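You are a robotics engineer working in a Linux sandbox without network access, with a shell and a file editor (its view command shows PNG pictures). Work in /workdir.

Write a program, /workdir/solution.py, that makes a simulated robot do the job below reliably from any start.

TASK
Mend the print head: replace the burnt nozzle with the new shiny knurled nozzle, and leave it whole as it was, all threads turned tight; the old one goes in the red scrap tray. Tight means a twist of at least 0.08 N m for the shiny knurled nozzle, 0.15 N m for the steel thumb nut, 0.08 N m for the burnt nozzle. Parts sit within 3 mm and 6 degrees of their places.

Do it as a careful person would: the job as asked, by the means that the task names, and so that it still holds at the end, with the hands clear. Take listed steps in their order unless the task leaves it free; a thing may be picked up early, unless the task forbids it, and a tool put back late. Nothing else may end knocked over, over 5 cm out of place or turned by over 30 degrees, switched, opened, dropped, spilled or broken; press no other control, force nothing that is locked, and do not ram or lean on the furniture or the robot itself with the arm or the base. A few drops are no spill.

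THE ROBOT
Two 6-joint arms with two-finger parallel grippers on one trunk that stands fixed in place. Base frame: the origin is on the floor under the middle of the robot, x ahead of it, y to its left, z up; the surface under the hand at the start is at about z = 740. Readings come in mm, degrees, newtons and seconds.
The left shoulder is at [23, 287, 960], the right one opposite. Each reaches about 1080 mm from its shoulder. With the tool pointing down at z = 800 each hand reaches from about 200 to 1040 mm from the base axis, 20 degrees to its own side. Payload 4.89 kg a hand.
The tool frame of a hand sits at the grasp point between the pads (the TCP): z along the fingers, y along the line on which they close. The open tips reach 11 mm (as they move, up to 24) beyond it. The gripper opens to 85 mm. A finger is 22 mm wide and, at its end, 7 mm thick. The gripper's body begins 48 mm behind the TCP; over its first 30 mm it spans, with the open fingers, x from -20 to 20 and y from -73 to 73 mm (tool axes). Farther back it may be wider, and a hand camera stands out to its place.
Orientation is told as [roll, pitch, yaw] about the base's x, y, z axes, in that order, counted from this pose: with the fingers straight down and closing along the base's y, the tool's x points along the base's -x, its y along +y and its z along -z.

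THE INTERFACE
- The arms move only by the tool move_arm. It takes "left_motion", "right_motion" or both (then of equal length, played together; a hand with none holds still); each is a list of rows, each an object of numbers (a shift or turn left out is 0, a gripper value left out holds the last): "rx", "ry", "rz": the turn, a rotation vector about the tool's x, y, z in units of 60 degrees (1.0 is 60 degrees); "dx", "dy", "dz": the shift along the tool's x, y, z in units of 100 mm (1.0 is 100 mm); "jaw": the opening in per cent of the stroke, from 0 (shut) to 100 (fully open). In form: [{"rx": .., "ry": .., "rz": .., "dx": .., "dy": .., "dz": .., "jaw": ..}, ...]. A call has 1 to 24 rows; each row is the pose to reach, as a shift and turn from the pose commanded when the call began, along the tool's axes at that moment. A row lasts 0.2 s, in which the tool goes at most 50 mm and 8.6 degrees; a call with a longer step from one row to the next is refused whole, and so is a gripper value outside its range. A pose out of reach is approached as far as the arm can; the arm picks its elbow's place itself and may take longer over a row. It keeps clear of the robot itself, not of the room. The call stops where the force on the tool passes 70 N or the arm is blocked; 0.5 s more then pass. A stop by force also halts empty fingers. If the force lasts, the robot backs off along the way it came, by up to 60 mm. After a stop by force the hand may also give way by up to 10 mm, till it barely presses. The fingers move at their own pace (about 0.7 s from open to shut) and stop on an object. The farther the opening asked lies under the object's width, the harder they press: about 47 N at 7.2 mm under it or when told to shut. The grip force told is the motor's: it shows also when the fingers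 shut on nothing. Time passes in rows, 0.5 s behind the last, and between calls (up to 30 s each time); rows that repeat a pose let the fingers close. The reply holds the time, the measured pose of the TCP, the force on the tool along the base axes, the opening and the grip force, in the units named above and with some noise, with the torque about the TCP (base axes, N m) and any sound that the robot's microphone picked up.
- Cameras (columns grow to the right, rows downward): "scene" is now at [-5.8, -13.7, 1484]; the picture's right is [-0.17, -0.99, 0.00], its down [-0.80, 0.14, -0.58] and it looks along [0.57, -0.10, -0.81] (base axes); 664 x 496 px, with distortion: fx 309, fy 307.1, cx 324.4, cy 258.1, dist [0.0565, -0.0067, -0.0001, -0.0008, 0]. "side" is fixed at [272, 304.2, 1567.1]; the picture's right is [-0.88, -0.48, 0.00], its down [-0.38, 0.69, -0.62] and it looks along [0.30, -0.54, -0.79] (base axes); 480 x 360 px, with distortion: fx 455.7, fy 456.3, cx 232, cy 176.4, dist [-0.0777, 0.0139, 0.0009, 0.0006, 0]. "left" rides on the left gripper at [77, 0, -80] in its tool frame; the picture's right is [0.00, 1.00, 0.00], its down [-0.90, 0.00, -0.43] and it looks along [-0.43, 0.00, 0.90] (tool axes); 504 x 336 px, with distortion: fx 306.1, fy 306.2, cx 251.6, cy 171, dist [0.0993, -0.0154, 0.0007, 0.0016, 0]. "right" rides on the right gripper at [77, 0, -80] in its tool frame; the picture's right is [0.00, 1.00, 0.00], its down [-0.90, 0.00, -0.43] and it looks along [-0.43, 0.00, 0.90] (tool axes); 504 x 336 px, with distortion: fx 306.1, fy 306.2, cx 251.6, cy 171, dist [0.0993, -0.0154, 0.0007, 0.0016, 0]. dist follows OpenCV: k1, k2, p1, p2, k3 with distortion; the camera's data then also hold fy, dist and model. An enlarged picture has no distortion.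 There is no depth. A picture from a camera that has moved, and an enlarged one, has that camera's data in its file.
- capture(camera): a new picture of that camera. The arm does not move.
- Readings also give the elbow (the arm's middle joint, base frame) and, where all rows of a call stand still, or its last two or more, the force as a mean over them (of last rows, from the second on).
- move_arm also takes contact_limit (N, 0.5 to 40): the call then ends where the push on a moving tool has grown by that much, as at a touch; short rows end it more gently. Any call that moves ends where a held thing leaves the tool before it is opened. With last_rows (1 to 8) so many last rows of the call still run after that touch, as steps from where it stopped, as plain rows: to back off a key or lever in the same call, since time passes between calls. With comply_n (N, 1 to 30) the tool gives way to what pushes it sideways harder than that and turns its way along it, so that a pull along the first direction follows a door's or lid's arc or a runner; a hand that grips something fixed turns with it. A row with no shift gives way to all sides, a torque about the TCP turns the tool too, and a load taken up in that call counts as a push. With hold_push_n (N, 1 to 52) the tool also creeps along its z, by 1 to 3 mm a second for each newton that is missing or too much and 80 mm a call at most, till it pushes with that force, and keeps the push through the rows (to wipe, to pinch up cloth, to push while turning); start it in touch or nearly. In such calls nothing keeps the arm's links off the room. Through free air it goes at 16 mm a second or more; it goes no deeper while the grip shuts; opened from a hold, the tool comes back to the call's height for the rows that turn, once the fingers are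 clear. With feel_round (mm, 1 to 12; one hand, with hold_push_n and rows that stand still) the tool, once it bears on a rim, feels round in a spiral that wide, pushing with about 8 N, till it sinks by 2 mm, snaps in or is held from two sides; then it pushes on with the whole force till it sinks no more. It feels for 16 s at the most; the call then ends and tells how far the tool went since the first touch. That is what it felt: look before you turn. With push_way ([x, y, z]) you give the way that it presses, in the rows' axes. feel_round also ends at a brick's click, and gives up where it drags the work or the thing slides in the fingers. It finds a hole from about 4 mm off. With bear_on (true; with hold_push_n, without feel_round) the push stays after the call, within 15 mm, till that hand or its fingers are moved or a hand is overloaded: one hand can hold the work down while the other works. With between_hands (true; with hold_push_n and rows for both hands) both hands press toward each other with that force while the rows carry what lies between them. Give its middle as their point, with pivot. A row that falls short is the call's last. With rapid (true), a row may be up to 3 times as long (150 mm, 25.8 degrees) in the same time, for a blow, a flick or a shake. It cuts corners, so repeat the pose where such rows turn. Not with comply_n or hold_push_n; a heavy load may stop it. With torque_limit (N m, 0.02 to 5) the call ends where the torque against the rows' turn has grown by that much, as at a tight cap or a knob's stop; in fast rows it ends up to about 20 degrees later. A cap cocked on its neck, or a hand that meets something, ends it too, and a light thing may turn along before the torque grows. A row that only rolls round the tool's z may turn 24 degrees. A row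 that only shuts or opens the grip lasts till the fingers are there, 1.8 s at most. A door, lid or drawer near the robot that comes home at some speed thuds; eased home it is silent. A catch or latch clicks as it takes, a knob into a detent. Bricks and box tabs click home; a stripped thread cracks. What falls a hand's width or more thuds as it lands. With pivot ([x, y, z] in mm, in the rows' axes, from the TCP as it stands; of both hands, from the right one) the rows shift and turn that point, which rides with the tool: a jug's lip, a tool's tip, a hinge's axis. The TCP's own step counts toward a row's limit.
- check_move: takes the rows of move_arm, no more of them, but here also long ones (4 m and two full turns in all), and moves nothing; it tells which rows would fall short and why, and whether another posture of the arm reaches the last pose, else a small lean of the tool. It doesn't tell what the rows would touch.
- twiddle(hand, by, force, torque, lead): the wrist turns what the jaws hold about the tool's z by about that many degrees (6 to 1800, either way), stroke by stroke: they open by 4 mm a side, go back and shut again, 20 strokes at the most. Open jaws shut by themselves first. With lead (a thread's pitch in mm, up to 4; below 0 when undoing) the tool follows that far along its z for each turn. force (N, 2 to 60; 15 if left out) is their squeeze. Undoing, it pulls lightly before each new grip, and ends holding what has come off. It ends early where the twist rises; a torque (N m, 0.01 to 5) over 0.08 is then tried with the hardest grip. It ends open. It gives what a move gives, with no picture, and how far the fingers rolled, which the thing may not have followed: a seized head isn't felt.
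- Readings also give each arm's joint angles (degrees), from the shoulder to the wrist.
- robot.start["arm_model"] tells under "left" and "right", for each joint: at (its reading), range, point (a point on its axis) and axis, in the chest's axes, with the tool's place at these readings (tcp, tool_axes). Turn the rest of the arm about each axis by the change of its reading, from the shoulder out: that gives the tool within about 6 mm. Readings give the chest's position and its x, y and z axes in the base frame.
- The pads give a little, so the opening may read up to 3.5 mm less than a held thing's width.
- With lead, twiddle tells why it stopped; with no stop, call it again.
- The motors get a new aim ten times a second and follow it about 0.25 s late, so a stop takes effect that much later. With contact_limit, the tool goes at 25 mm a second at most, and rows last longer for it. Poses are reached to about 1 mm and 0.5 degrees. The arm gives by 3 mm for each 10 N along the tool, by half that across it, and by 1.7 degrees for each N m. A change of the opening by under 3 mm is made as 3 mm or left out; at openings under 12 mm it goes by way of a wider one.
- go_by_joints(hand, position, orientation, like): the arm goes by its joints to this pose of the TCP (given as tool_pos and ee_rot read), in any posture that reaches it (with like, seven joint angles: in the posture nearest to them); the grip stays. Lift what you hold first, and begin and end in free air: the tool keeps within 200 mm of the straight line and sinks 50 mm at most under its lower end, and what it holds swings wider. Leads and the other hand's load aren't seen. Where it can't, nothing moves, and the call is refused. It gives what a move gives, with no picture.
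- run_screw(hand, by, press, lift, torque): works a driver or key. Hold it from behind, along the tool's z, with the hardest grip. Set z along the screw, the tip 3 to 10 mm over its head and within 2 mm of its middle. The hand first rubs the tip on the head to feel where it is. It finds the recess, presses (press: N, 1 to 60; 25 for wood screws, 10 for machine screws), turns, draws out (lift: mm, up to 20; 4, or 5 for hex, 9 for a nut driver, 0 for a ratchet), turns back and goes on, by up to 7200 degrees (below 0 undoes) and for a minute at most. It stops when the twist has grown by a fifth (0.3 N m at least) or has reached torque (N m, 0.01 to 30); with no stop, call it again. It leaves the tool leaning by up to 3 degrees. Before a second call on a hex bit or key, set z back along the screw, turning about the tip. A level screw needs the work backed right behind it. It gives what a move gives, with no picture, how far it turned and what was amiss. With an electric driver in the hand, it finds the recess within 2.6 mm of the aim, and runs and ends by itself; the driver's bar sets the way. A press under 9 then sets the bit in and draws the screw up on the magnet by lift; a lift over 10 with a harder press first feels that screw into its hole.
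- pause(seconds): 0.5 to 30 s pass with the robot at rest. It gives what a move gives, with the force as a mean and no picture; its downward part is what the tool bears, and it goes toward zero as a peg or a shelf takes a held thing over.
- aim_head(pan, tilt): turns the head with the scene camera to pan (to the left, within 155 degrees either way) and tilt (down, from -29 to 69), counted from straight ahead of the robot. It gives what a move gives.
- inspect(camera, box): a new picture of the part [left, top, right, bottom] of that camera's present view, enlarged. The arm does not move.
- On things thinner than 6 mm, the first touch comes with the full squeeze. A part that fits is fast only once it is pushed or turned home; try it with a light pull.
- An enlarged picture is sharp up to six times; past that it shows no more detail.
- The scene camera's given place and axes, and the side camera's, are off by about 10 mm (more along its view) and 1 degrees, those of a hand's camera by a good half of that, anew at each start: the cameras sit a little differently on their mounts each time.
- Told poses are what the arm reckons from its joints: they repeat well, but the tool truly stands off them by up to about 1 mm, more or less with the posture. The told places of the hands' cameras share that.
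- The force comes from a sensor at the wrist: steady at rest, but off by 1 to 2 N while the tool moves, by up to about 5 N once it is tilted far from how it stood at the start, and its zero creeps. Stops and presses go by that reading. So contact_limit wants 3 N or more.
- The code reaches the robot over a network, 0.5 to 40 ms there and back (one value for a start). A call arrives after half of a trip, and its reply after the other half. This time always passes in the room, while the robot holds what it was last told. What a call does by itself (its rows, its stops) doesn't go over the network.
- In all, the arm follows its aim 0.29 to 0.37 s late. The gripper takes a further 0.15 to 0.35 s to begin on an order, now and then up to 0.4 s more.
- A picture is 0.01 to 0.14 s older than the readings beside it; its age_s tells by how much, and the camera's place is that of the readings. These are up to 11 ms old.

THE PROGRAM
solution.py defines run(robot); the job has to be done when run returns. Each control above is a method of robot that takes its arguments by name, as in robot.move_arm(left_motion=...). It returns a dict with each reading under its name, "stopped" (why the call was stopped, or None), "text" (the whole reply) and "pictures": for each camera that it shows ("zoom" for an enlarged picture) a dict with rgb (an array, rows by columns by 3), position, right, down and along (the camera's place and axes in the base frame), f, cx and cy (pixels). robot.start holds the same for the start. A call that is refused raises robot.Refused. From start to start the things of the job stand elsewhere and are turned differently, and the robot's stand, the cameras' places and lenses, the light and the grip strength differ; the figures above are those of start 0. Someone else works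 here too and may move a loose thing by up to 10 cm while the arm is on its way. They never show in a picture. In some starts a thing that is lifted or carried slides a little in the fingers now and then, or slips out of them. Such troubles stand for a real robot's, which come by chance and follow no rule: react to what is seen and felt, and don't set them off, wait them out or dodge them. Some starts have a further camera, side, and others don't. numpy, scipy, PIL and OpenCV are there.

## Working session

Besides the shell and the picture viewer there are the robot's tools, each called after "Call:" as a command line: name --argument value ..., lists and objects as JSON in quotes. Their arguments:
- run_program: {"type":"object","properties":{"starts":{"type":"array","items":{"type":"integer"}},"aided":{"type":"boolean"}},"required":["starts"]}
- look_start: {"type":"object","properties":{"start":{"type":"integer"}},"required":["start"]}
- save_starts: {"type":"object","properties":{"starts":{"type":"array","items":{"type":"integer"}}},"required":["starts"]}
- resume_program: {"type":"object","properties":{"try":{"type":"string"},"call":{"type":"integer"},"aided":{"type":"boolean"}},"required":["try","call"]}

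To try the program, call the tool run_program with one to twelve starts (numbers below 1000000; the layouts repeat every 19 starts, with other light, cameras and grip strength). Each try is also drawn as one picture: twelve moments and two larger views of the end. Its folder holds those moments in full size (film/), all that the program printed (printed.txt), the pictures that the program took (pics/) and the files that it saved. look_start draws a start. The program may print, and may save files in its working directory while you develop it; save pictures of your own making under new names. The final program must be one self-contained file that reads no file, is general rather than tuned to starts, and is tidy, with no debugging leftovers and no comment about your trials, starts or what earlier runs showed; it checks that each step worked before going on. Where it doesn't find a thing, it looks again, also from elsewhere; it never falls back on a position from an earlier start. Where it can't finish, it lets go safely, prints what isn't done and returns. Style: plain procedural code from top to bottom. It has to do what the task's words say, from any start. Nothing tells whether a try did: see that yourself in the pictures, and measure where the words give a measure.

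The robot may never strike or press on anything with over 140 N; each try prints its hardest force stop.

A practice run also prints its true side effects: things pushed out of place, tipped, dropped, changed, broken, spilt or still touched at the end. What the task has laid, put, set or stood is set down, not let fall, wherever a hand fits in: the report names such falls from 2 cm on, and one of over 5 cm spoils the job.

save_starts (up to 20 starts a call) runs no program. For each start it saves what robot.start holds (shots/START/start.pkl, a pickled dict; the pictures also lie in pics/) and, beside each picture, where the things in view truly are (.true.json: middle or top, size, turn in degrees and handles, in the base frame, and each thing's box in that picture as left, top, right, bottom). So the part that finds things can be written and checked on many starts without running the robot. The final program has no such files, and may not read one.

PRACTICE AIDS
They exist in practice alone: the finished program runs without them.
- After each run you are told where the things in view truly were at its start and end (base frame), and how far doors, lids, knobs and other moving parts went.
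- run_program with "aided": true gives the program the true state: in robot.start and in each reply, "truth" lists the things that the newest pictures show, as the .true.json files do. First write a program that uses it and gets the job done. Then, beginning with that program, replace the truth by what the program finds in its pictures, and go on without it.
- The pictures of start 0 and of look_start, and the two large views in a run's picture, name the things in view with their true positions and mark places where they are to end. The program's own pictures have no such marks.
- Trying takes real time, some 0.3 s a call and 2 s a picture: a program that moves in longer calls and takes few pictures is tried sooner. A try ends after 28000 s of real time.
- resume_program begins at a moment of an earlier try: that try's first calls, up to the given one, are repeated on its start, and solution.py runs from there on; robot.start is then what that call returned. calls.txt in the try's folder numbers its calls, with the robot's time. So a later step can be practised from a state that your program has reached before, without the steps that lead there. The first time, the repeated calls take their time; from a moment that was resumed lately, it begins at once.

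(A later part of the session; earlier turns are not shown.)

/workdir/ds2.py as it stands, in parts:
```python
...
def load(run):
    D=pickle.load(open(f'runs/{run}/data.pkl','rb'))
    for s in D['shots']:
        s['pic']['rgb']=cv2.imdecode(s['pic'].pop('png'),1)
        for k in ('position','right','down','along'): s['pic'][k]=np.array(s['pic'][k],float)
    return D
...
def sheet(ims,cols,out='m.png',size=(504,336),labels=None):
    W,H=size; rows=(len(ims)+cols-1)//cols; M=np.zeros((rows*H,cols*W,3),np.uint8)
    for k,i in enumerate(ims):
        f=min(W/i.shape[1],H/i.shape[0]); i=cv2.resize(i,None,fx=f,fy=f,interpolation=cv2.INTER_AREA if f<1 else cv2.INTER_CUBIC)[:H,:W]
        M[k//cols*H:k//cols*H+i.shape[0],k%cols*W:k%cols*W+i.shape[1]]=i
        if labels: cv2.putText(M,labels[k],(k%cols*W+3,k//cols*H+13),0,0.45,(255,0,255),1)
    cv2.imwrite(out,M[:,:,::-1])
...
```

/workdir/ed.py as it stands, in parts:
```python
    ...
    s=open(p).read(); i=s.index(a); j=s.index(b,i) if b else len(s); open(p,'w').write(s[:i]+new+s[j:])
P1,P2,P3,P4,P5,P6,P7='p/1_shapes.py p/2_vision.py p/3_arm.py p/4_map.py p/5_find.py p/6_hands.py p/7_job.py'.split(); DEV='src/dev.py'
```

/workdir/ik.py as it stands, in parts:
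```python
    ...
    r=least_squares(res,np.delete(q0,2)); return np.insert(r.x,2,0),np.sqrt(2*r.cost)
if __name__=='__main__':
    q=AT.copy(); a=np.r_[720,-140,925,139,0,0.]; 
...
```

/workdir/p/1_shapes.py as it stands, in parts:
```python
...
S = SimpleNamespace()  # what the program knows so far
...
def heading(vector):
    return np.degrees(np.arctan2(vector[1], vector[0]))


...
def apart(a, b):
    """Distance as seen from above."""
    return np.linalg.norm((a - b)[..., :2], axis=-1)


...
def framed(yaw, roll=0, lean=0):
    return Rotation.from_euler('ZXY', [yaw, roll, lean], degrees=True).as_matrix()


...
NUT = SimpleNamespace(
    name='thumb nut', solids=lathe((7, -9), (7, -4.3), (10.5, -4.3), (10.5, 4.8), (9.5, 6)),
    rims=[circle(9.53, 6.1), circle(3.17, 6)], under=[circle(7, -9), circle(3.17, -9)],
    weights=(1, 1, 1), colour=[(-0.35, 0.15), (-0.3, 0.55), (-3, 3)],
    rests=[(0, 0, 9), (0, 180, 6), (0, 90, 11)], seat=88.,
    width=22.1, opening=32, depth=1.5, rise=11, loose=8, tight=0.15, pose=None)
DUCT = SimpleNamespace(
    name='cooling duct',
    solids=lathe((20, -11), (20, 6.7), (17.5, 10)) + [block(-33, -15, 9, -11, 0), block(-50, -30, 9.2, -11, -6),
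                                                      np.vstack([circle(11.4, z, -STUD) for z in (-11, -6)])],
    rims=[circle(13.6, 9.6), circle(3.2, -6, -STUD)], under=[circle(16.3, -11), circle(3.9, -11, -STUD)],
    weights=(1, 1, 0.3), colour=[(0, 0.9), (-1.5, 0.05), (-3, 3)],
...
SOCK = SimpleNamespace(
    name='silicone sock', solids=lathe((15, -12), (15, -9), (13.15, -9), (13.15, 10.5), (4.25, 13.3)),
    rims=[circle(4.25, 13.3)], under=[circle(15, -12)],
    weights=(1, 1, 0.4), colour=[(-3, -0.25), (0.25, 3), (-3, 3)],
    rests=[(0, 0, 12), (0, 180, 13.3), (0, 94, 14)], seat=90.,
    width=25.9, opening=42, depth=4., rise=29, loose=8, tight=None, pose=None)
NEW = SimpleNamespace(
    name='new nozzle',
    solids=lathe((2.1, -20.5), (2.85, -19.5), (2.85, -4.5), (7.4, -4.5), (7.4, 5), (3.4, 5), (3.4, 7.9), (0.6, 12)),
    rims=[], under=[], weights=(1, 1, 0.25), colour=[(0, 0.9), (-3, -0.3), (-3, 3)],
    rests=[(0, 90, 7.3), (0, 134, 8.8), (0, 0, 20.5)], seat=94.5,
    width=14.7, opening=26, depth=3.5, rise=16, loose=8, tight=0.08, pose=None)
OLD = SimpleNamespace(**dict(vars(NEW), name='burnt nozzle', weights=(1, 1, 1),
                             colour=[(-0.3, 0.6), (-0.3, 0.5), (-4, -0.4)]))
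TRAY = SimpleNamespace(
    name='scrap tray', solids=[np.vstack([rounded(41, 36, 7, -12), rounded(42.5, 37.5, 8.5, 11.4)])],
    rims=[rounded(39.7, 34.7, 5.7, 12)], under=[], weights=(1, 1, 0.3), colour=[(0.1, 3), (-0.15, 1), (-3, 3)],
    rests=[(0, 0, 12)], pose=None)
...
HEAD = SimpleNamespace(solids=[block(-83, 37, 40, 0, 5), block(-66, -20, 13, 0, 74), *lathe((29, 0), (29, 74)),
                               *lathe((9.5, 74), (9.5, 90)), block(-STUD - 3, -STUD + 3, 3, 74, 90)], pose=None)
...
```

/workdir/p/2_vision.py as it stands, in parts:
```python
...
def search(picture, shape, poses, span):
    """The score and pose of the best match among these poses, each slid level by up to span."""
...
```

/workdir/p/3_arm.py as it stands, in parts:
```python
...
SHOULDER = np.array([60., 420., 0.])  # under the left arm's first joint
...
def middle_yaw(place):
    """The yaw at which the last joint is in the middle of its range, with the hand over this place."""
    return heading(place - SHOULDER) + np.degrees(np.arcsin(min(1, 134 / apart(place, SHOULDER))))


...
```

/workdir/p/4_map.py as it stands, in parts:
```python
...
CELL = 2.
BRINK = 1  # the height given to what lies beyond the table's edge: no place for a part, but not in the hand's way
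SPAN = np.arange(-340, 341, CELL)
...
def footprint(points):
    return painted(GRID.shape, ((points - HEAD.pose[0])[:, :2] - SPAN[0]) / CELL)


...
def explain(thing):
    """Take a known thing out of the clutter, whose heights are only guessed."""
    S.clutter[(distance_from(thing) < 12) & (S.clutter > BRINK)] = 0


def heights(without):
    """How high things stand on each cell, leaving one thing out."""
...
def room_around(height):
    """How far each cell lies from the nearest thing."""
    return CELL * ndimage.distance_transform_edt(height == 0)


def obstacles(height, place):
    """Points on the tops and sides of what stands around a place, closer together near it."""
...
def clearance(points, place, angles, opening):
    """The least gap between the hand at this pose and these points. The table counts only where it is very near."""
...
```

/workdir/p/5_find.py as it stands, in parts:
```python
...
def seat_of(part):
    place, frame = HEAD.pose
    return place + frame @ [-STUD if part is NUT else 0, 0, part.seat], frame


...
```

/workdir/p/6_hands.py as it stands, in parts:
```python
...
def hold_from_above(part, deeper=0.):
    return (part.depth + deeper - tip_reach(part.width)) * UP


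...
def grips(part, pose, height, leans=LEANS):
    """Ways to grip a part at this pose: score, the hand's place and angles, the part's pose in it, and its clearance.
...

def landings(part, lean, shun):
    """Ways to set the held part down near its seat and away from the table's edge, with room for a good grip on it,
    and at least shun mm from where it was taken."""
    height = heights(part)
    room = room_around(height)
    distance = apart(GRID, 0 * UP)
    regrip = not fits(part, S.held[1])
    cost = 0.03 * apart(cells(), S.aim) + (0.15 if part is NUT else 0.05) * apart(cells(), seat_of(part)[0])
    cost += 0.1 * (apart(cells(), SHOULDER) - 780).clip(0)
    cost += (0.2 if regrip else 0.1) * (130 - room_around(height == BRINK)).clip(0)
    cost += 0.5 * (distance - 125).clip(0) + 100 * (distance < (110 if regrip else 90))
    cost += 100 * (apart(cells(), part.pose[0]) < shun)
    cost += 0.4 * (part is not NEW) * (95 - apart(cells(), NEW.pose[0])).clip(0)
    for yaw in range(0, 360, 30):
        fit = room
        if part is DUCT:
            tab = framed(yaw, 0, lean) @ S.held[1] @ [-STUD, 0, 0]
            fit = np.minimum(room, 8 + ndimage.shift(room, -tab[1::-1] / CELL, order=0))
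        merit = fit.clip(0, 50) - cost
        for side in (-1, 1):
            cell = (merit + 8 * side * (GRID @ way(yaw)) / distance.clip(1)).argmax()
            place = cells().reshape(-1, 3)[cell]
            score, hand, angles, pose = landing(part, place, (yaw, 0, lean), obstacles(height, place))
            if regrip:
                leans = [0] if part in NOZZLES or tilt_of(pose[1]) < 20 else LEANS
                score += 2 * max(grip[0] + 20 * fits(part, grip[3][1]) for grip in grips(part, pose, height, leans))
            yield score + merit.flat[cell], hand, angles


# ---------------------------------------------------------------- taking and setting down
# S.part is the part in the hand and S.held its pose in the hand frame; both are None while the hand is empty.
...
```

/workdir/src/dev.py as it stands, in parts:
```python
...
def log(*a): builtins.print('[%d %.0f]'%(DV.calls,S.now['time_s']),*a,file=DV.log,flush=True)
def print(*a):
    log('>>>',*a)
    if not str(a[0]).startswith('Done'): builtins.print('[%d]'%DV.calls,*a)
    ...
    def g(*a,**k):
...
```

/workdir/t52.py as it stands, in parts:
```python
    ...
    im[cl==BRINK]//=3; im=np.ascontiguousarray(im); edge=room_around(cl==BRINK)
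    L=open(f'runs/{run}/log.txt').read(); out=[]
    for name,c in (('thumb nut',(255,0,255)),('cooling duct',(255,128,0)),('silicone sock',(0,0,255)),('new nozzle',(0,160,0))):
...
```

View /workdir/m.png

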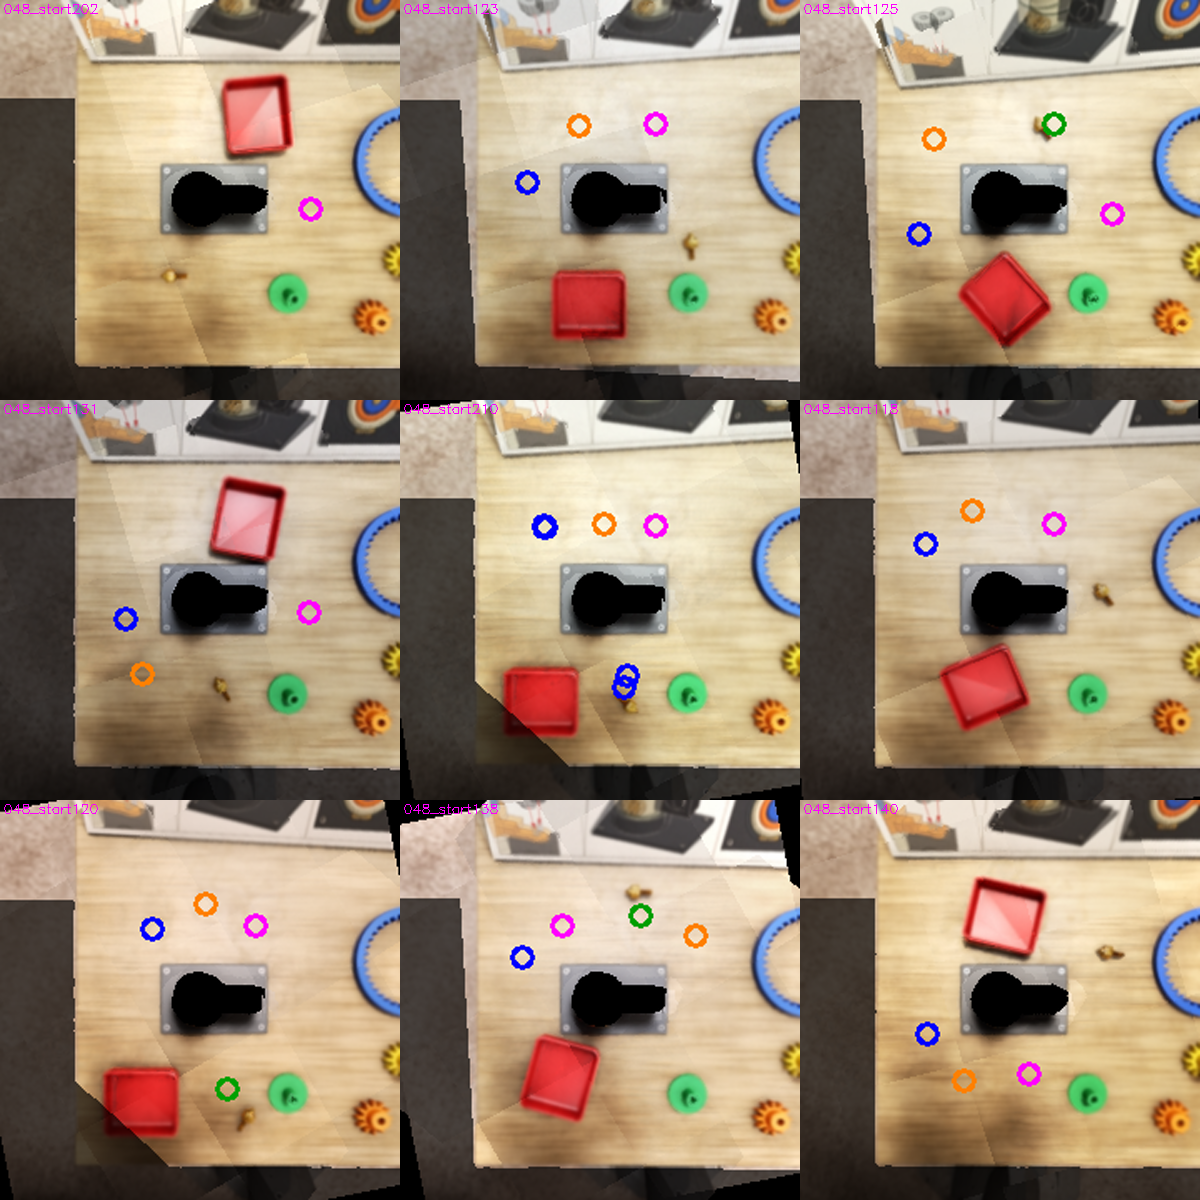

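```bash
cd /workdir && cat > t53.py <<'E'
exec(open('ds2.py').read())
import re,inspect
from multiprocessing import Pool
SRC=open('p/6_hands.py').read(); SRC=SRC[SRC.index('def landings'):SRC.index('# ---------------------------------------------------------------- taking')]
A="cost += (0.2 if regrip else 0.1) * (130 - room_around(height == BRINK)).clip(0)"
V={'now':SRC,
 'e.2':SRC.replace(A,"cost += 0.2 * (130 - room_around(height == BRINK)).clip(0)"),
 'e.35':SRC.replace(A,"cost += 0.35 * (130 - room_around(height == BRINK)).clip(0)"),
 'e.35far':SRC.replace(A,"cost += 0.35 * (130 - room_around(height == BRINK)).clip(0)").replace("0.5 * (distance - 125)","0.3 * (distance - 135)"),
 'e.35far.40':SRC.replace(A,"cost += 0.35 * (130 - room_around(height == BRINK)).clip(0)").replace("0.5 * (distance - 125)","0.3 * (distance - 135)").replace("fit.clip(0, 50)","fit.clip(0, 42)"),
}
def job(a):
    run,v=a; exec(V[v],globals())
    D=pickle.load(open(f'runs/{run}/data.pkl','rb')); m=D['maps'][0]; HEAD.pose=m['head']; S.table=HEAD.pose[0][2]
    S.clutter=m['clutter'].astype(float); S.tried=[]; TRAY.pose=None
    for p in (NUT,DUCT,SOCK,OLD): p.pose=seat_of(p)
    mm=re.search(r'examine:new nozzle .*-> \[([^\]]*)\] tilt ([\d.]+) az (-?\d+)',open(f'runs/{run}/log.txt').read())
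    NEW.pose=(HEAD.pose[0]+np.array(mm[1].split(),float),framed(float(mm[3]),0,float(mm[2]))); explain(NEW)
    edge=room_around(S.clutter==BRINK); out=[]
    for p in (NUT,DUCT,SOCK):
        S.part=p; S.held=(hold_from_above(p),np.eye(3)); S.aim=np.r_[seat_of(p)[0][:2],S.table+160]
        S.angles=np.array([heading(HEAD.pose[1][:,0]) if p is DUCT else middle_yaw(S.aim),0,0])
        sc,hand,ang=max(landings(p,0,0),key=lambda o:o[0]); h=heights(p)
        pts=obstacles(h,hand); gap=clearance(pts[pts[:,2]>S.table+3],hand,ang,p.opening)
        px=(((hand-HEAD.pose[0])[:2]-SPAN[0])/CELL).astype(int)
        p.pose=(hand+framed(*ang)@S.held[0],framed(*ang))
        out.append((edge[px[1],px[0]],gap,apart(hand,S.aim),room_around(h)[px[1],px[0]],apart(hand,SHOULDER),*p.pose[0],ang[0]))
    regap=[max(grips(p,p.pose,heights(p),[0]),key=lambda g:g[0])[4] for p in (SOCK,DUCT,NUT,NEW)]
    return out,regap
runs=[r[5:] for r in sorted(glob.glob('runs/04[148]_start*'))][:36]
if __name__=='__main__':
  res={}
  for v in sys.argv[1:]:
    with Pool(2) as p: R=p.map(job,[(r,v) for r in runs])
    a=np.array([r[0] for r in R]); g=np.array([r[1] for r in R]); res[v]=a
    print(v)
    for i,n in enumerate(('nut','duct','sock')):
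        print('  ',n,'edge',np.percentile(a[:,i,0],[0,10,50]).round(),'gap',np.percentile(a[:,i,1],[0,10,50]).round(1),'way',np.percentile(a[:,i,2],[50,90,100]).round(),'room',np.percentile(a[:,i,3],[0,10,50]).round(),'reach',a[:,i,4].max().round())
    print('   regrip gaps sock,duct,nut,new min',g.min(0),'p10',np.percentile(g,10,axis=0),flush=True)
  pickle.dump((runs,res),open('land53.pkl','wb'))
E
time timeout 570 python3 t53.py now e.2 e.35 e.35far e.35far.40
```

```text
now
   nut edge [112. 134. 155.] gap [ 9.6 11.6 16.6] way [90. 93. 98.] room [48. 50. 50.] reach 836.0
   duct edge [60. 60. 87.] gap [11.4 14.1 16.2] way [108. 115. 135.] room [48. 50. 51.] reach 781.0
   sock edge [52. 58. 75.] gap [ 7.6 11.8 16.2] way [ 98. 112. 135.] room [48. 50. 50.] reach 781.0
   regrip gaps sock,duct,nut,new min [10.14  9.8   9.35 -7.75] p10 [10.36 10.53  9.86  1.12]
e.2
   nut edge [112. 134. 155.] gap [ 9.6 11.6 16.6] way [90. 93. 98.] room [48. 50. 50.] reach 836.0
   duct edge [ 60.  69. 125.] gap [ 5.3 13.3 16. ] way [107. 122. 135.] room [45. 50. 50.] reach 781.0
   sock edge [ 56.  60. 120.] gap [10.1 14.5 17.4] way [105. 136. 137.] room [47. 49. 50.] reach 804.0
   regrip gaps sock,duct,nut,new min [10.14  5.26  9.35 -7.75] p10 [12.69 10.32  9.97  1.12]
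e.35
   nut edge [132. 135. 155.] gap [ 9.6 11.6 16.9] way [90. 93. 98.] room [48. 50. 50.] reach 836.0
   duct edge [ 82.  84. 130.] gap [ 5.3  8.5 14.9] way [104. 123. 142.] room [42. 48. 50.] reach 781.0
   sock edge [ 70. 100. 135.] gap [12.3 12.4 15.6] way [132. 141. 149.] room [36. 36. 50.] reach 842.0
   regrip gaps sock,duct,nut,new min [11.21  5.26  9.35 -7.75] p10 [12.12  8.48  9.6   1.12]
e.35far
   nut edge [128. 134. 142.] gap [ 9.6 14.3 17.2] way [86. 92. 98.] room [49. 50. 50.] reach 825.0
   duct edge [ 82.  84. 130.] gap [ 3.   7.3 16.1] way [105. 120. 137.] room [48. 49. 50.] reach 783.0
   sock edge [ 70.  98. 133.] gap [12.3 12.4 15.4] way [103. 139. 147.] room [36. 36. 50.] reach 844.0
   regrip gaps sock,duct,nut,new min [10.21  3.    9.87 -7.75] p10 [11.69  7.25  9.89  1.12]
e.35far.40
   nut edge [129. 143. 150.] gap [13.9 14.4 15.7] way [76. 84. 88.] room [40. 42. 42.] reach 829.0
   duct edge [ 86.  92. 130.] gap [ 3.   7.9 15.6] way [ 97. 123. 142.] room [40. 42. 43.] reach 775.0
   sock edge [ 89. 117. 130.] gap [ 4.   8.4 14.1] way [ 96. 137. 145.] room [34. 36. 42.] reach 838.0
   regrip gaps sock,duct,nut,new min [ 6.2  -1.82  2.62 -7.75] p10 [9.88 5.34 2.62 1.12]
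real	1m28.959s
user	2m36.:00s
sys	0m10.598s
```

```bash
cd /workdir && cat > t54.py <<'E'
exec(open('ds2.py').read())
warnings.simplefilter('ignore')
runs,res=pickle.load(open('land53.pkl','rb')); a=res[sys.argv[1]]
ims=[];lab=[];seen=set()
for run,o in zip(runs,a):
    k=int(run.split('start')[1])%19
    if k in seen: continue
    seen.add(k)
    D=pickle.load(open(f'runs/{run}/data.pkl','rb')); m=D['maps'][0]; HEAD.pose=m['head']
    cl=m['clutter'].astype(float); col=np.nanmedian(m['colours'].astype(np.float32),0)
    g=np.exp(col[...,2]); im=np.nan_to_num(np.dstack([g*np.exp(col[...,0]),g,g*np.exp(col[...,1])])-12).clip(0,255).astype(np.uint8)
    im[cl==BRINK]//=3; im=np.ascontiguousarray(im)
    for r,c,p in zip(o,((255,0,255),(255,128,0),(0,0,255)),(NUT,DUCT,SOCK)):
        for piece in p.solids: im[footprint(r[5:8]+piece@framed(r[8]).T)]=c
    ims.append(np.ascontiguousarray(im[60:280,60:280].transpose(1,0,2)[::-1,::-1])); lab.append(run[4:]+' '+str(o[:,1].round()))
sheet(ims,5,size=(260,260),labels=lab)
E
timeout 300 python3 t54.py e.35far
```

```text
(no output)
```

View /workdir/m.png

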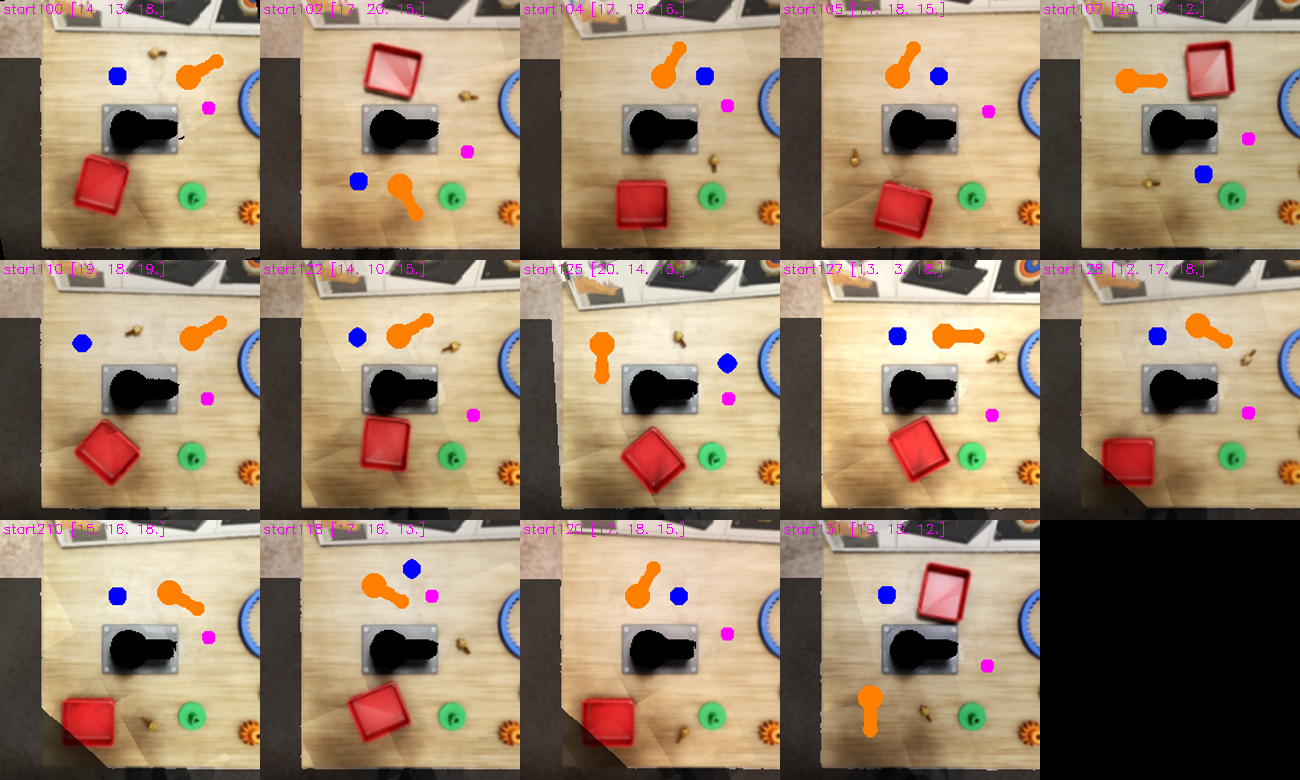

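```bash
cd /workdir && cat t48.py | head -50; awk -F'[][ ]' '$2>=225 && $2<=470' runs/048_start210/log.txt | grep -v "None q" | cut -c1-200
```

```text
exec(open('ds2.py').read())
from multiprocessing import Pool
def job(run):
    D=pickle.load(open(f'runs/{run}/data.pkl','rb')); m=D['maps'][0]; rng=np.random.default_rng(int(run[-3:]))
    for t in PARTS+[TRAY]: t.pose=None
    HEAD.pose=m['head']; S.table=HEAD.pose[0][2]; S.clutter=m['clutter'].astype(float); S.tried=[]
    T0=m['truth']; T=[s for s in D['shots'] if 'new nozzle' in s['tag'] and s['call']>140][0]['truth']
    def yaw(t): return t.get('yaw',t.get('turn',t.get('turned',0)))
    TRAY.pose=np.array(T0['scrap tray']['centre'],float),framed(yaw(T0['scrap tray'])); explain(TRAY)
    NEW.pose=np.array(T0['shiny knurled nozzle']['centre'],float),framed(yaw(T0['shiny knurled nozzle']),0,90); explain(NEW)
    S.clutter[(apart(cells(),NEW.pose[0])<28)&(S.clutter>BRINK)]=0
    for n,p in(('steel thumb nut',NUT),('silicone sock',SOCK),('cooling duct',DUCT)):
        f=framed(yaw(T[n])+180); c=np.array(T[n]['centre'],float); p.pose=c-bounds(p,(0,f))[0],f
    h=heights(NEW); room=room_around(h); ok=np.argwhere((room>20)&(apart(GRID,0*UP)<160)); out=[]
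    for k in range(8):
        place=cells()[tuple(ok[rng.integers(len(ok))])]; NEW.pose=place+7.3*UP,framed(rng.uniform(0,360),0,90)
        n=0; gap=None
        if hemmed_in(NEW): continue
        while n<4:
            g=max(grips(NEW,NEW.pose,heights(NEW)),key=lambda g:g[0]); S.held=g[3]; S.aim=g[1]+35*UP; S.angles=np.array(g[2],float)
            if fits(NEW,S.held[1]): break
            n+=1
            _,hand,ang=max(landings(NEW,landing_lean(NEW,S.held[1]),30*(n-1)),key=lambda o:o[0]); f=framed(*ang)
            NEW.pose=hand+f@S.held[0]+np.r_[rng.normal(0,3,2),0],framed(heading((f@S.held[1])[:,2])+rng.normal(0,1),0,90)
        sk=abs(near(g[2][0]-heading(NEW.pose[1][:,2])-180,0))
        out.append((n,round(g[4],1),round(sk),g[2][2]))
    return out
runs=[r[5:] for r in sorted(glob.glob('runs/04[124]_start*'))]
with Pool(4) as p: R=sum(p.map(job,runs),[])
R=np.array(R); print(len(R),'regrips',np.bincount(R[:,0].astype(int)),'gap pct',np.percentile(R[:,1],[1,5,25,50]),'skewed',np.mean((R[:,2]>5)&(R[:,0]<4)),'lean',np.unique(R[:,3],return_counts=True))
[228 846] carry silicone sock to [ -0.   0. 153.] q[h70 h152 h152]
[229 847] check_hold True [ -0.5    0.   -19.99] pitch 0.3 roll 0.3 yaw 6.8 w 16.0 gf 6 q[] err [-0.35 -0.12  0.76] truetilt 0
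[231 852]     move_arm stopped in row 17 (left hand): touch F [-1.8, 0.0, 0.5] M 0.03 w 25.2 z 860.8 
[232 854] check_hold True [ -0.5    0.   -19.99] pitch 0.3 roll 0.3 yaw 6.8 w 25.2 gf 54 q[] err [-0.48  0.37  0.37] truetilt 0
[234 859]     move_arm stopped in row 17 (left hand): touch F [-1.3, -0.3, 0.2] M 0.04 w 25.2 z 860.3 
[235 861] check_hold True [ -0.5    0.   -19.99] pitch 0.3 roll 0.3 yaw 6.8 w 25.2 gf 53 q[] err [0.11 0.43 1.36] truetilt 0
[237 866]     move_arm stopped in row 17 (left hand): touch F [-1.4, -0.2, 0.0] M 0.03 w 25.2 z 860.2 
[238 868] >>> Could not press on the silicone sock: the silicone sock does not go onto its seat.
[239 869] carry silicone sock to [  1.  -0. 152.] q[h152 h152 h152]
[239 869] check_hold True [ -0.5    0.   -19.99] pitch 0.3 roll 0.3 yaw 6.8 w 25.2 gf 54 q[] err [-0.15  0.25  1.56] truetilt 1
[240 869] first_in_reach score 66.7 hand [-89.66 -31.8   32.07] angles [30.    0.   -0.33] 
[243 875] carry silicone sock to [-90. -32.  71.] q[h152 h71 h152]
[247 883]     move_arm stopped in row 3 (left hand): touch F [-0.9, -0.3, 1.1] M 0.03 w 25.2 z 772.8 
[247 883] release silicone sock low 0.0 at [-90.43 -32.08 -77.89]
[257 898] examine:silicone sock [-90. -32.   0.] -> [-89.97 -32.04  11.9 ] tilt 0.0 az 33 yaw 6.6 q[0.80 0.39] err [0.47 0.23 1.25] truetilt 0
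[258 898] first_in_reach score 16.4 hand [-89.97 -32.04  31.47] angles [40.  0.  0.] [ -0.    -0.   -19.57] pitch 0.0 roll -0.0 yaw -33.4 gap 16.4
[262 907] still_there:silicone sock True q[0.84] err [0.34 0.39 1.25] truetilt 0
[266 914]     move_arm stopped in row 2 (left hand): the held thing left the tool; the commanded pose is now the measured one F [-0.9, -0.1, -0.4] M 0.01 w 18.1 z 777.1 [-90. -33.  36.]
[266 914] >>> Could not press on the silicone sock: stopped in row 2 (left hand): the held thing left the tool; the commanded pose is now the measured one.
[271 922]     move_arm heard: thud F [-1.0, 0.1, 0.7] M 0.03 w 85.3 z 900.3 
[280 935] survey [ 0.07 -0.2   5.41]
[280 935] likely_places:silicone sock ([[-104.0, -212.0], [-114.0, -106.0], [70.0, -200.0], [4.0, -210.0], [-152.0, -206.0]], 'true', array([-101., -208.,   13.]))
[284 942] examine:silicone sock [-104. -212.    0.] -> [-100.75 -208.41   14.33] tilt 96.0 az 157 yaw -77.2 q[0.22 0.62] err [0.09 0.11 0.96] truetilt 96
[292 956] survey [ 0.07 -0.2   5.41]
[293 956] first_in_reach score -25.1 hand [ -74.8  -209.16   34.46] angles [-110.    0.  -20.] [-0.94  0.34  0.  ]
[300 979] push_clear:silicone sock F [-1.3, -0.5, 0.6]
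[306 988] examine:silicone sock [-101. -208.    0.] -> [-122.78 -198.61   13.3 ] tilt 95.8 az 168 yaw -20.5 q[0.58] err [ 0.02 -0.21 -0.07] truetilt 96
[307 988] first_in_reach score -6.6 hand [-117.68 -227.52   31.9 ] angles [10.  0.  0.] [-0.17  0.98  0.  ]
[314 1010] push_clear:silicone sock F [-1.1, 0.0, 0.0]
[328 1032] survey [ 0.07 -0.2   5.41]
[328 1032] likely_places:silicone sock ([[-126.0, -170.0], [-166.0, -214.0], [70.0, -200.0], [-114.0, -100.0], [0.0, -214.0]], 'true', array([-125., -168.,   13.]))
[333 1043] examine:silicone sock [-126. -170.    0.] -> [-124.44 -168.78   13.64] tilt 96.1 az -176 yaw -37.3 q[0.63] err [ 0.34 -0.56  0.27] truetilt 96
[334 1043] first_in_reach score 34.8 hand [-145.65 -150.99   26.9 ] angles [50.  0.  0.] [ 0.77 -0.64  0.  ]
[341 1067] push_clear:silicone sock F [-1.0, -0.3, -0.2]
[347 1078] examine:silicone sock [-125. -169.   -1.] -> [-100.38 -194.14   13.64] tilt 96.0 az 175 yaw 65.1 q[0.23 0.24 0.60] err [0.41 0.19 0.27] truetilt 96
[348 1078] first_in_reach score -11.8 hand [-102.88 -193.93   29.3 ] angles [-184.7    0.    20. ] [  3.     0.   -15.57] pitch 76.0 roll -0.0 yaw -49.9 gap -0.8
[352 1086] still_there:silicone sock True q[0.70] err [0.23 0.13 0.27] truetilt 96
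[357 1094] pick_up:silicone sock [  3.07  -0.   -15.23] pitch 76.0 roll -0.1 yaw -49.9 w 28.8 q[] err [0.08 0.43 0.42] truetilt 96
[359 1096] carry silicone sock to [-112. -194.   79.] q[h79 h79 h79]
[359 1096] check_hold True [  3.07  -0.   -15.23] pitch 76.0 roll -0.1 yaw -49.9 w 28.8 gf 54 q[] err [-0.16  0.07  0.54] truetilt 76
[360 1096] first_in_reach score 119.6 hand [-106.6   -29.65   30.51] angles [150.     0.    13.96] 
[366 1114] carry silicone sock to [-107.  -29.   65.] q[h79 h65 h115]
[370 1122]     move_arm stopped in row 3 (left hand): touch F [-0.6, -0.6, 0.7] M 0.06 w 28.8 z 770.5 
[370 1122] release silicone sock low -0.7 at [-105.7   -29.98  -75.72]
[379 1137] examine:silicone sock [-106.  -30.   -1.] -> [-106.96  -28.89   13.67] tilt 95.4 az 148 yaw 5.6 q[0.31 0.65] err [-0.08 -0.28  0.31] truetilt 96
[380 1137] first_in_reach score 47.0 hand [-115.04  -23.93   26.35] angles [-31.54   0.   -35.  ] [  0.5    0.   -15.82] pitch -60.4 roll 0.0 yaw 171.7 gap 1.4
[384 1147] still_there:silicone sock True q[0.68] err [-0.2  -0.22  0.31] truetilt 96
[389 1154] pick_up:silicone sock [  0.26   0.   -15.36] pitch -60.4 roll -1.1 yaw 171.5 w 28.8 q[] err [0.33 0.32 0.5 ] truetilt 96
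[391 1157] carry silicone sock to [-128.  -17.   66.] q[h66 h66 h66]
[391 1157] check_hold True [  0.26   0.   -15.36] pitch -60.4 roll -1.1 yaw 171.5 w 28.8 gf 54 q[] err [0.56 0.01 0.46] truetilt 61
[392 1157] first_in_reach score 107.2 hand [81.39 77.45 20.09] angles [120.     0.    60.44] 
[396 1170]     move_arm heard: thud | stopped in row 4 (left hand): the held thing left the tool; the commanded pose is now the measured one F [-1.0, -0.4, 0.5] M 0.02 w 16.4 z 823.4 [82. 77. 83.]
[396 1170] >>> Could not press on the silicone sock: stopped in row 4 (left hand): the held thing left the tool; the commanded pose is now the measured one.
[404 1182] examine:silicone sock [82. 77.  0.] -> [85.82 58.92 13.73] tilt 95.9 az -69 yaw 92.5 q[h66 h69 h148 0.57] err [ 0.49 -0.41  0.36] truetilt 96
[405 1182] first_in_reach score 50.0 hand [89.35 49.89 26.26] angles [111.38   0.   -35.  ] [  0.75   0.   -15.82] pitch -60.9 roll -0.0 yaw -175.9 gap 5.4
[409 1192] still_there:silicone sock True q[0.76] err [-0.1   0.46  0.36] truetilt 96
[414 1200] pick_up:silicone sock [  0.51  -0.   -15.83] pitch -60.9 roll -0.3 yaw -175.9 w 29.5 q[] err [ 0.45 -0.26  0.21] truetilt 96
[416 1203] carry silicone sock to [94. 37. 69.] q[h68 h68 h68]
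[416 1203] check_hold True [  0.51  -0.   -15.83] pitch -60.9 roll -0.3 yaw -175.9 w 29.5 gf 54 q[] err [ 0.24 -0.43 -0.22] truetilt 61
[417 1203] first_in_reach score 121.3 hand [81.21 77.76 20.24] angles [120.     0.    60.88] 
[419 1207] carry silicone sock to [82. 77. 69.] q[h68 h69 h69]
[422 1217]     move_arm stopped in row 21 (left hand): touch F [-1.7, -1.9, 1.3] M 0.34 w 29.5 z 761.8 
[422 1217] release silicone sock low 0.8 at [ 87.69  65.92 -77.1 ]
[431 1234] examine:silicone sock [88. 66.  1.] -> [87.5  66.15 12.21] tilt 0.5 az 23 yaw -7.7 q[0.81 0.39] err [-0.06  0.43  1.56] truetilt 0
[432 1234] first_in_reach score 17.1 hand [87.5  66.15 31.79] angles [0. 0. 0.] [ -0.    -0.   -19.57] pitch 0.5 roll 0.2 yaw -7.7 gap 15.0
[437 1247] still_there:silicone sock True q[0.82] err [-0.17  0.32  1.56] truetilt 0
[440 1253]     move_arm stopped in row 1 (left hand): the held thing left the tool; the commanded pose is now the measured one F [-0.8, -0.5, 1.3] M 0.02 w 22.8 z 772.4 [88. 66. 32.]
[441 1253]     move_arm stopped in row 1 (left hand): the held thing left the tool; the commanded pose is now the measured one F [-0.7, -0.6, -0.1] M 0.03 w 17.6 z 772.9 [88. 66. 32.]
[441 1253] >>> Could not press on the silicone sock: stopped in row 1 (left hand): the held thing left the tool; the commanded pose is now the measured one.
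[442 1254] carry silicone sock to [87. 67. 70.] q[h70 h70 h70]
[442 1254] check_hold True [ -0.78  -0.   -19.79] pitch 0.5 roll 0.2 yaw -7.7 w 17.6 gf 4 q[] err [ 0.09 -0.17  1.57] truetilt 0
[443 1254] first_in_reach score 69.5 hand [88.61 66.   31.85] angles [ 0.   0.  -0.5] 
[443 1254] carry silicone sock to [87. 67. 70.] q[h70 h70 h70]
[447 1264]     move_arm stopped in row 6 (left hand): touch F [-0.9, -0.4, 0.7] M 0.03 w 17.6 z 768.7 
[447 1264] release silicone sock low -3.9 at [ 88.62  66.   -81.79]
[457 1277] examine:silicone sock [89. 66. -4.] -> [88.56 65.73 12.45] tilt 0.3 az -155 yaw 20.9 q[0.79 0.38] err [-0.01  0.    1.8 ] truetilt 0
[458 1277] first_in_reach score 17.0 hand [88.56 65.73 32.02] angles [0. 0. 0.] [ -0.    -0.   -19.57] pitch -0.3 roll -0.1 yaw 20.9 gap 14.6
[462 1287] still_there:silicone sock True q[0.83] err [-0.3   0.19  1.8 ] truetilt 0
[467 1295] pick_up:silicone sock [  0.21  -0.   -19.65] pitch -0.3 roll -0.1 yaw 20.9 w 17.6 q[] err [ 0.54 -0.3   1.8 ] truetilt 0
[470 1300] carry silicone sock to [  1.  -0. 152.] q[h70 h152 h152]
```

```bash
cd /workdir && diff p_bak42/6_hands.py p/6_hands.py | grep -A8 -B2 "jaws"; for r in 041 042 044 047 048; do echo "== $r"; for d in runs/${r}_start*; do awk '/pick_up:silicone sock/{f=1} f&&/check_hold/{match($0,/w [0-9.]+ gf [0-9]+/); printf "%s; ", substr($0,RSTART,RLENGTH); f=0}' $d/log.txt; done; echo; done; grep -h "left the tool" runs/04[12478]_start*/log.txt | grep move_arm | sed 's/.*stopped in//; s/the held.*one//' | cut -c1-120
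```

```text
>                 score += 2 * max(grip[0] + 20 * fits(part, grip[3][1]) for grip in grips(part, pose, height, leans))
118,120c122,124
<     """Shut the jaws and check that it is the part that lies between them; the sock gives in their grip."""
<     jaws(0)
<     if not holding() or not -(16 if part is SOCK else 3) < jaw_width() - part.width < 4.5:
---
>     """Grip a part, no tighter than the full squeeze needs, and check its width; the sock gives in the grip."""
>     jaws(part.width - 9)
>     if not holding() or not -(10 if part is SOCK else 3) < jaw_width() - part.width < 4.5:
250c254
< def set_aside():
---
> def set_aside(shun=0):
253c257
<     set_down(list(landings(S.part, landing_lean(S.part, S.held[1]))))
---
== 041
w 12.5 gf 43; w 12.0 gf 49; w 12.5 gf 53; w 12.0 gf 49; w 12.4 gf 55; w 12.3 gf 50; 
== 042
w 12.4 gf 54; w 12.8 gf 48; w 12.0 gf 50; w 12.4 gf 47; w 26.0 gf 44; w 28.8 gf 45; w 12.7 gf 44; w 12.3 gf 42; w 12.5 gf 48; w 12.0 gf 49; w 12.4 gf 51; w 12.8 gf 42; 
== 044
w 12.4 gf 45; w 12.4 gf 58; w 12.9 gf 50; w 12.8 gf 45; w 12.8 gf 44; w 12.2 gf 54; w 12.9 gf 50; w 12.2 gf 48; w 12.5 gf 48; w 12.1 gf 45; w 12.9 gf 44; w 12.0 gf 54; 
== 047
w 17.8 gf 5; w 18.0 gf 4; w 17.8 gf 5; w 17.3 gf 4; w 17.6 gf 5; w 18.0 gf 4; w 17.6 gf 5; w 17.9 gf 4; w 16.3 gf 6; w 18.0 gf 4; 
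== 048
w 16.3 gf 6; w 16.8 gf 5; w 17.8 gf 5; w 16.3 gf 8; w 17.8 gf 5; w 17.6 gf 4; w 17.3 gf 4; w 16.4 gf 7; w 18.4 gf 5; w 17.7 gf 3; w 16.0 gf 6; w 28.8 gf 54; w 28.8 gf 54; w 29.5 gf 54; w 17.6 gf 4; 
 row 2 (left hand):  F [-0.3, -0.2, -0.7] M 0.0 w 28.8 z 804.2 [-95.  40.  64.]
 row 3 (left hand):  F [0.7, 0.0, 0.0] M 0.02 w 0.0 z 810.5 [ 91. -66.  70.]
 row 2 (left hand):  F [0.2, -0.1, -0.2] M 0.0 w 26.4 z 804.0 [80. 80. 64.]
 row 4 (left hand):  F [0.0, 0.5, -0.4] M 0.01 w 0.0 z 805.7 [  -4. -134.   66.]
 row 4 (left hand):  F [1.2, 0.3, 0.8] M 0.0 w 0.0 z 809.1 [84. 64. 70.]
 row 5 (left hand):  F [0.2, 0.4, -0.3] M 0.0 w 0.0 z 899.9 [  59. -125.  160.]
 row 5 (left hand):  F [-0.8, 0.0, 0.3] M 0.01 w 0.0 z 867.8 [ 90. -66. 127.]
 row 2 (left hand):  F [1.2, 0.1, 0.0] M 0.02 w 4.9 z 800.5 [-94.  39.  61.]
 row 19 (left hand):  F [0.9, -0.5, 0.0] M 0.0 w 13.6 z 806.2 [ -12. -131.   67.]
 row 4 (left hand):  F [0.7, 0.3, 0.6] M 0.01 w 13.6 z 864.5 [ -12. -130.  125.]
 row 5 (left hand):  F [0.4, -0.2, 0.0] M -0.01 w 28.8 z 894.2 [108.  32. 154.]
 row 3 (left hand):  F [0.6, -0.6, 0.3] M -0.01 w 28.9 z 848.4 [ 82.  64. 108.]
 row 5 (left hand):  F [-0.2, 0.0, -0.5] M -0.02 w 29.2 z 900.0 [ 90.  20. 160.]
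 row 6 (left hand):  F [-0.1, -1.0, 0.1] M -0.01 w 31.3 z 900.3 [ 65.  89. 160.]
 row 2 (left hand):  F [-0.9, -0.1, -0.4] M 0.01 w 18.1 z 777.1 [-90. -33.  36.]
 row 4 (left hand):  F [-1.0, -0.4, 0.5] M 0.02 w 16.4 z 823.4 [82. 77. 83.]
 row 1 (left hand):  F [-0.8, -0.5, 1.3] M 0.02 w 22.8 z 772.4 [88. 66. 32.]
 row 1 (left hand):  F [-0.7, -0.6, -0.1] M 0.03 w 17.6 z 772.9 [88. 66. 32.]
 row 2 (left hand):  F [-0.8, -0.9, -0.1] M 0.0 w 28.8 z 804.9 [90. -4. 64.]
```

```bash
cd /workdir && sed -n 258,273p runs/048_start210/calls.txt | cut -c1-330; ls runs/048_start210 runs/048_start210/film
```

```text
258 899.2 s check_move
259 901.9 s move_arm
260 904.4 s move_arm
261 907.3 s move_arm
262 907.3 s inspect
263 908.5 s move_arm
264 911.1 s move_arm
265 913.5 s move_arm
266 914.3 s move_arm
267 916.4 s move_arm
268 917.6 s move_arm
269 918.9 s move_arm
270 920.1 s move_arm
271 921.8 s move_arm
272 921.8 s inspect
273 925.0 s move_arm
runs/048_start210:
calls.txt
data.pkl
film
film.png
log.txt
pics
printed.txt
solution.py

runs/048_start210/film:
00_0s.png
01_31s.png
02_55s.png
03_81s.png
04_252s.png
05_351s.png
06_515s.png
07_741s.png
08_920s.png
09_1138s.png
10_1404s.png
11_1720s.png
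```

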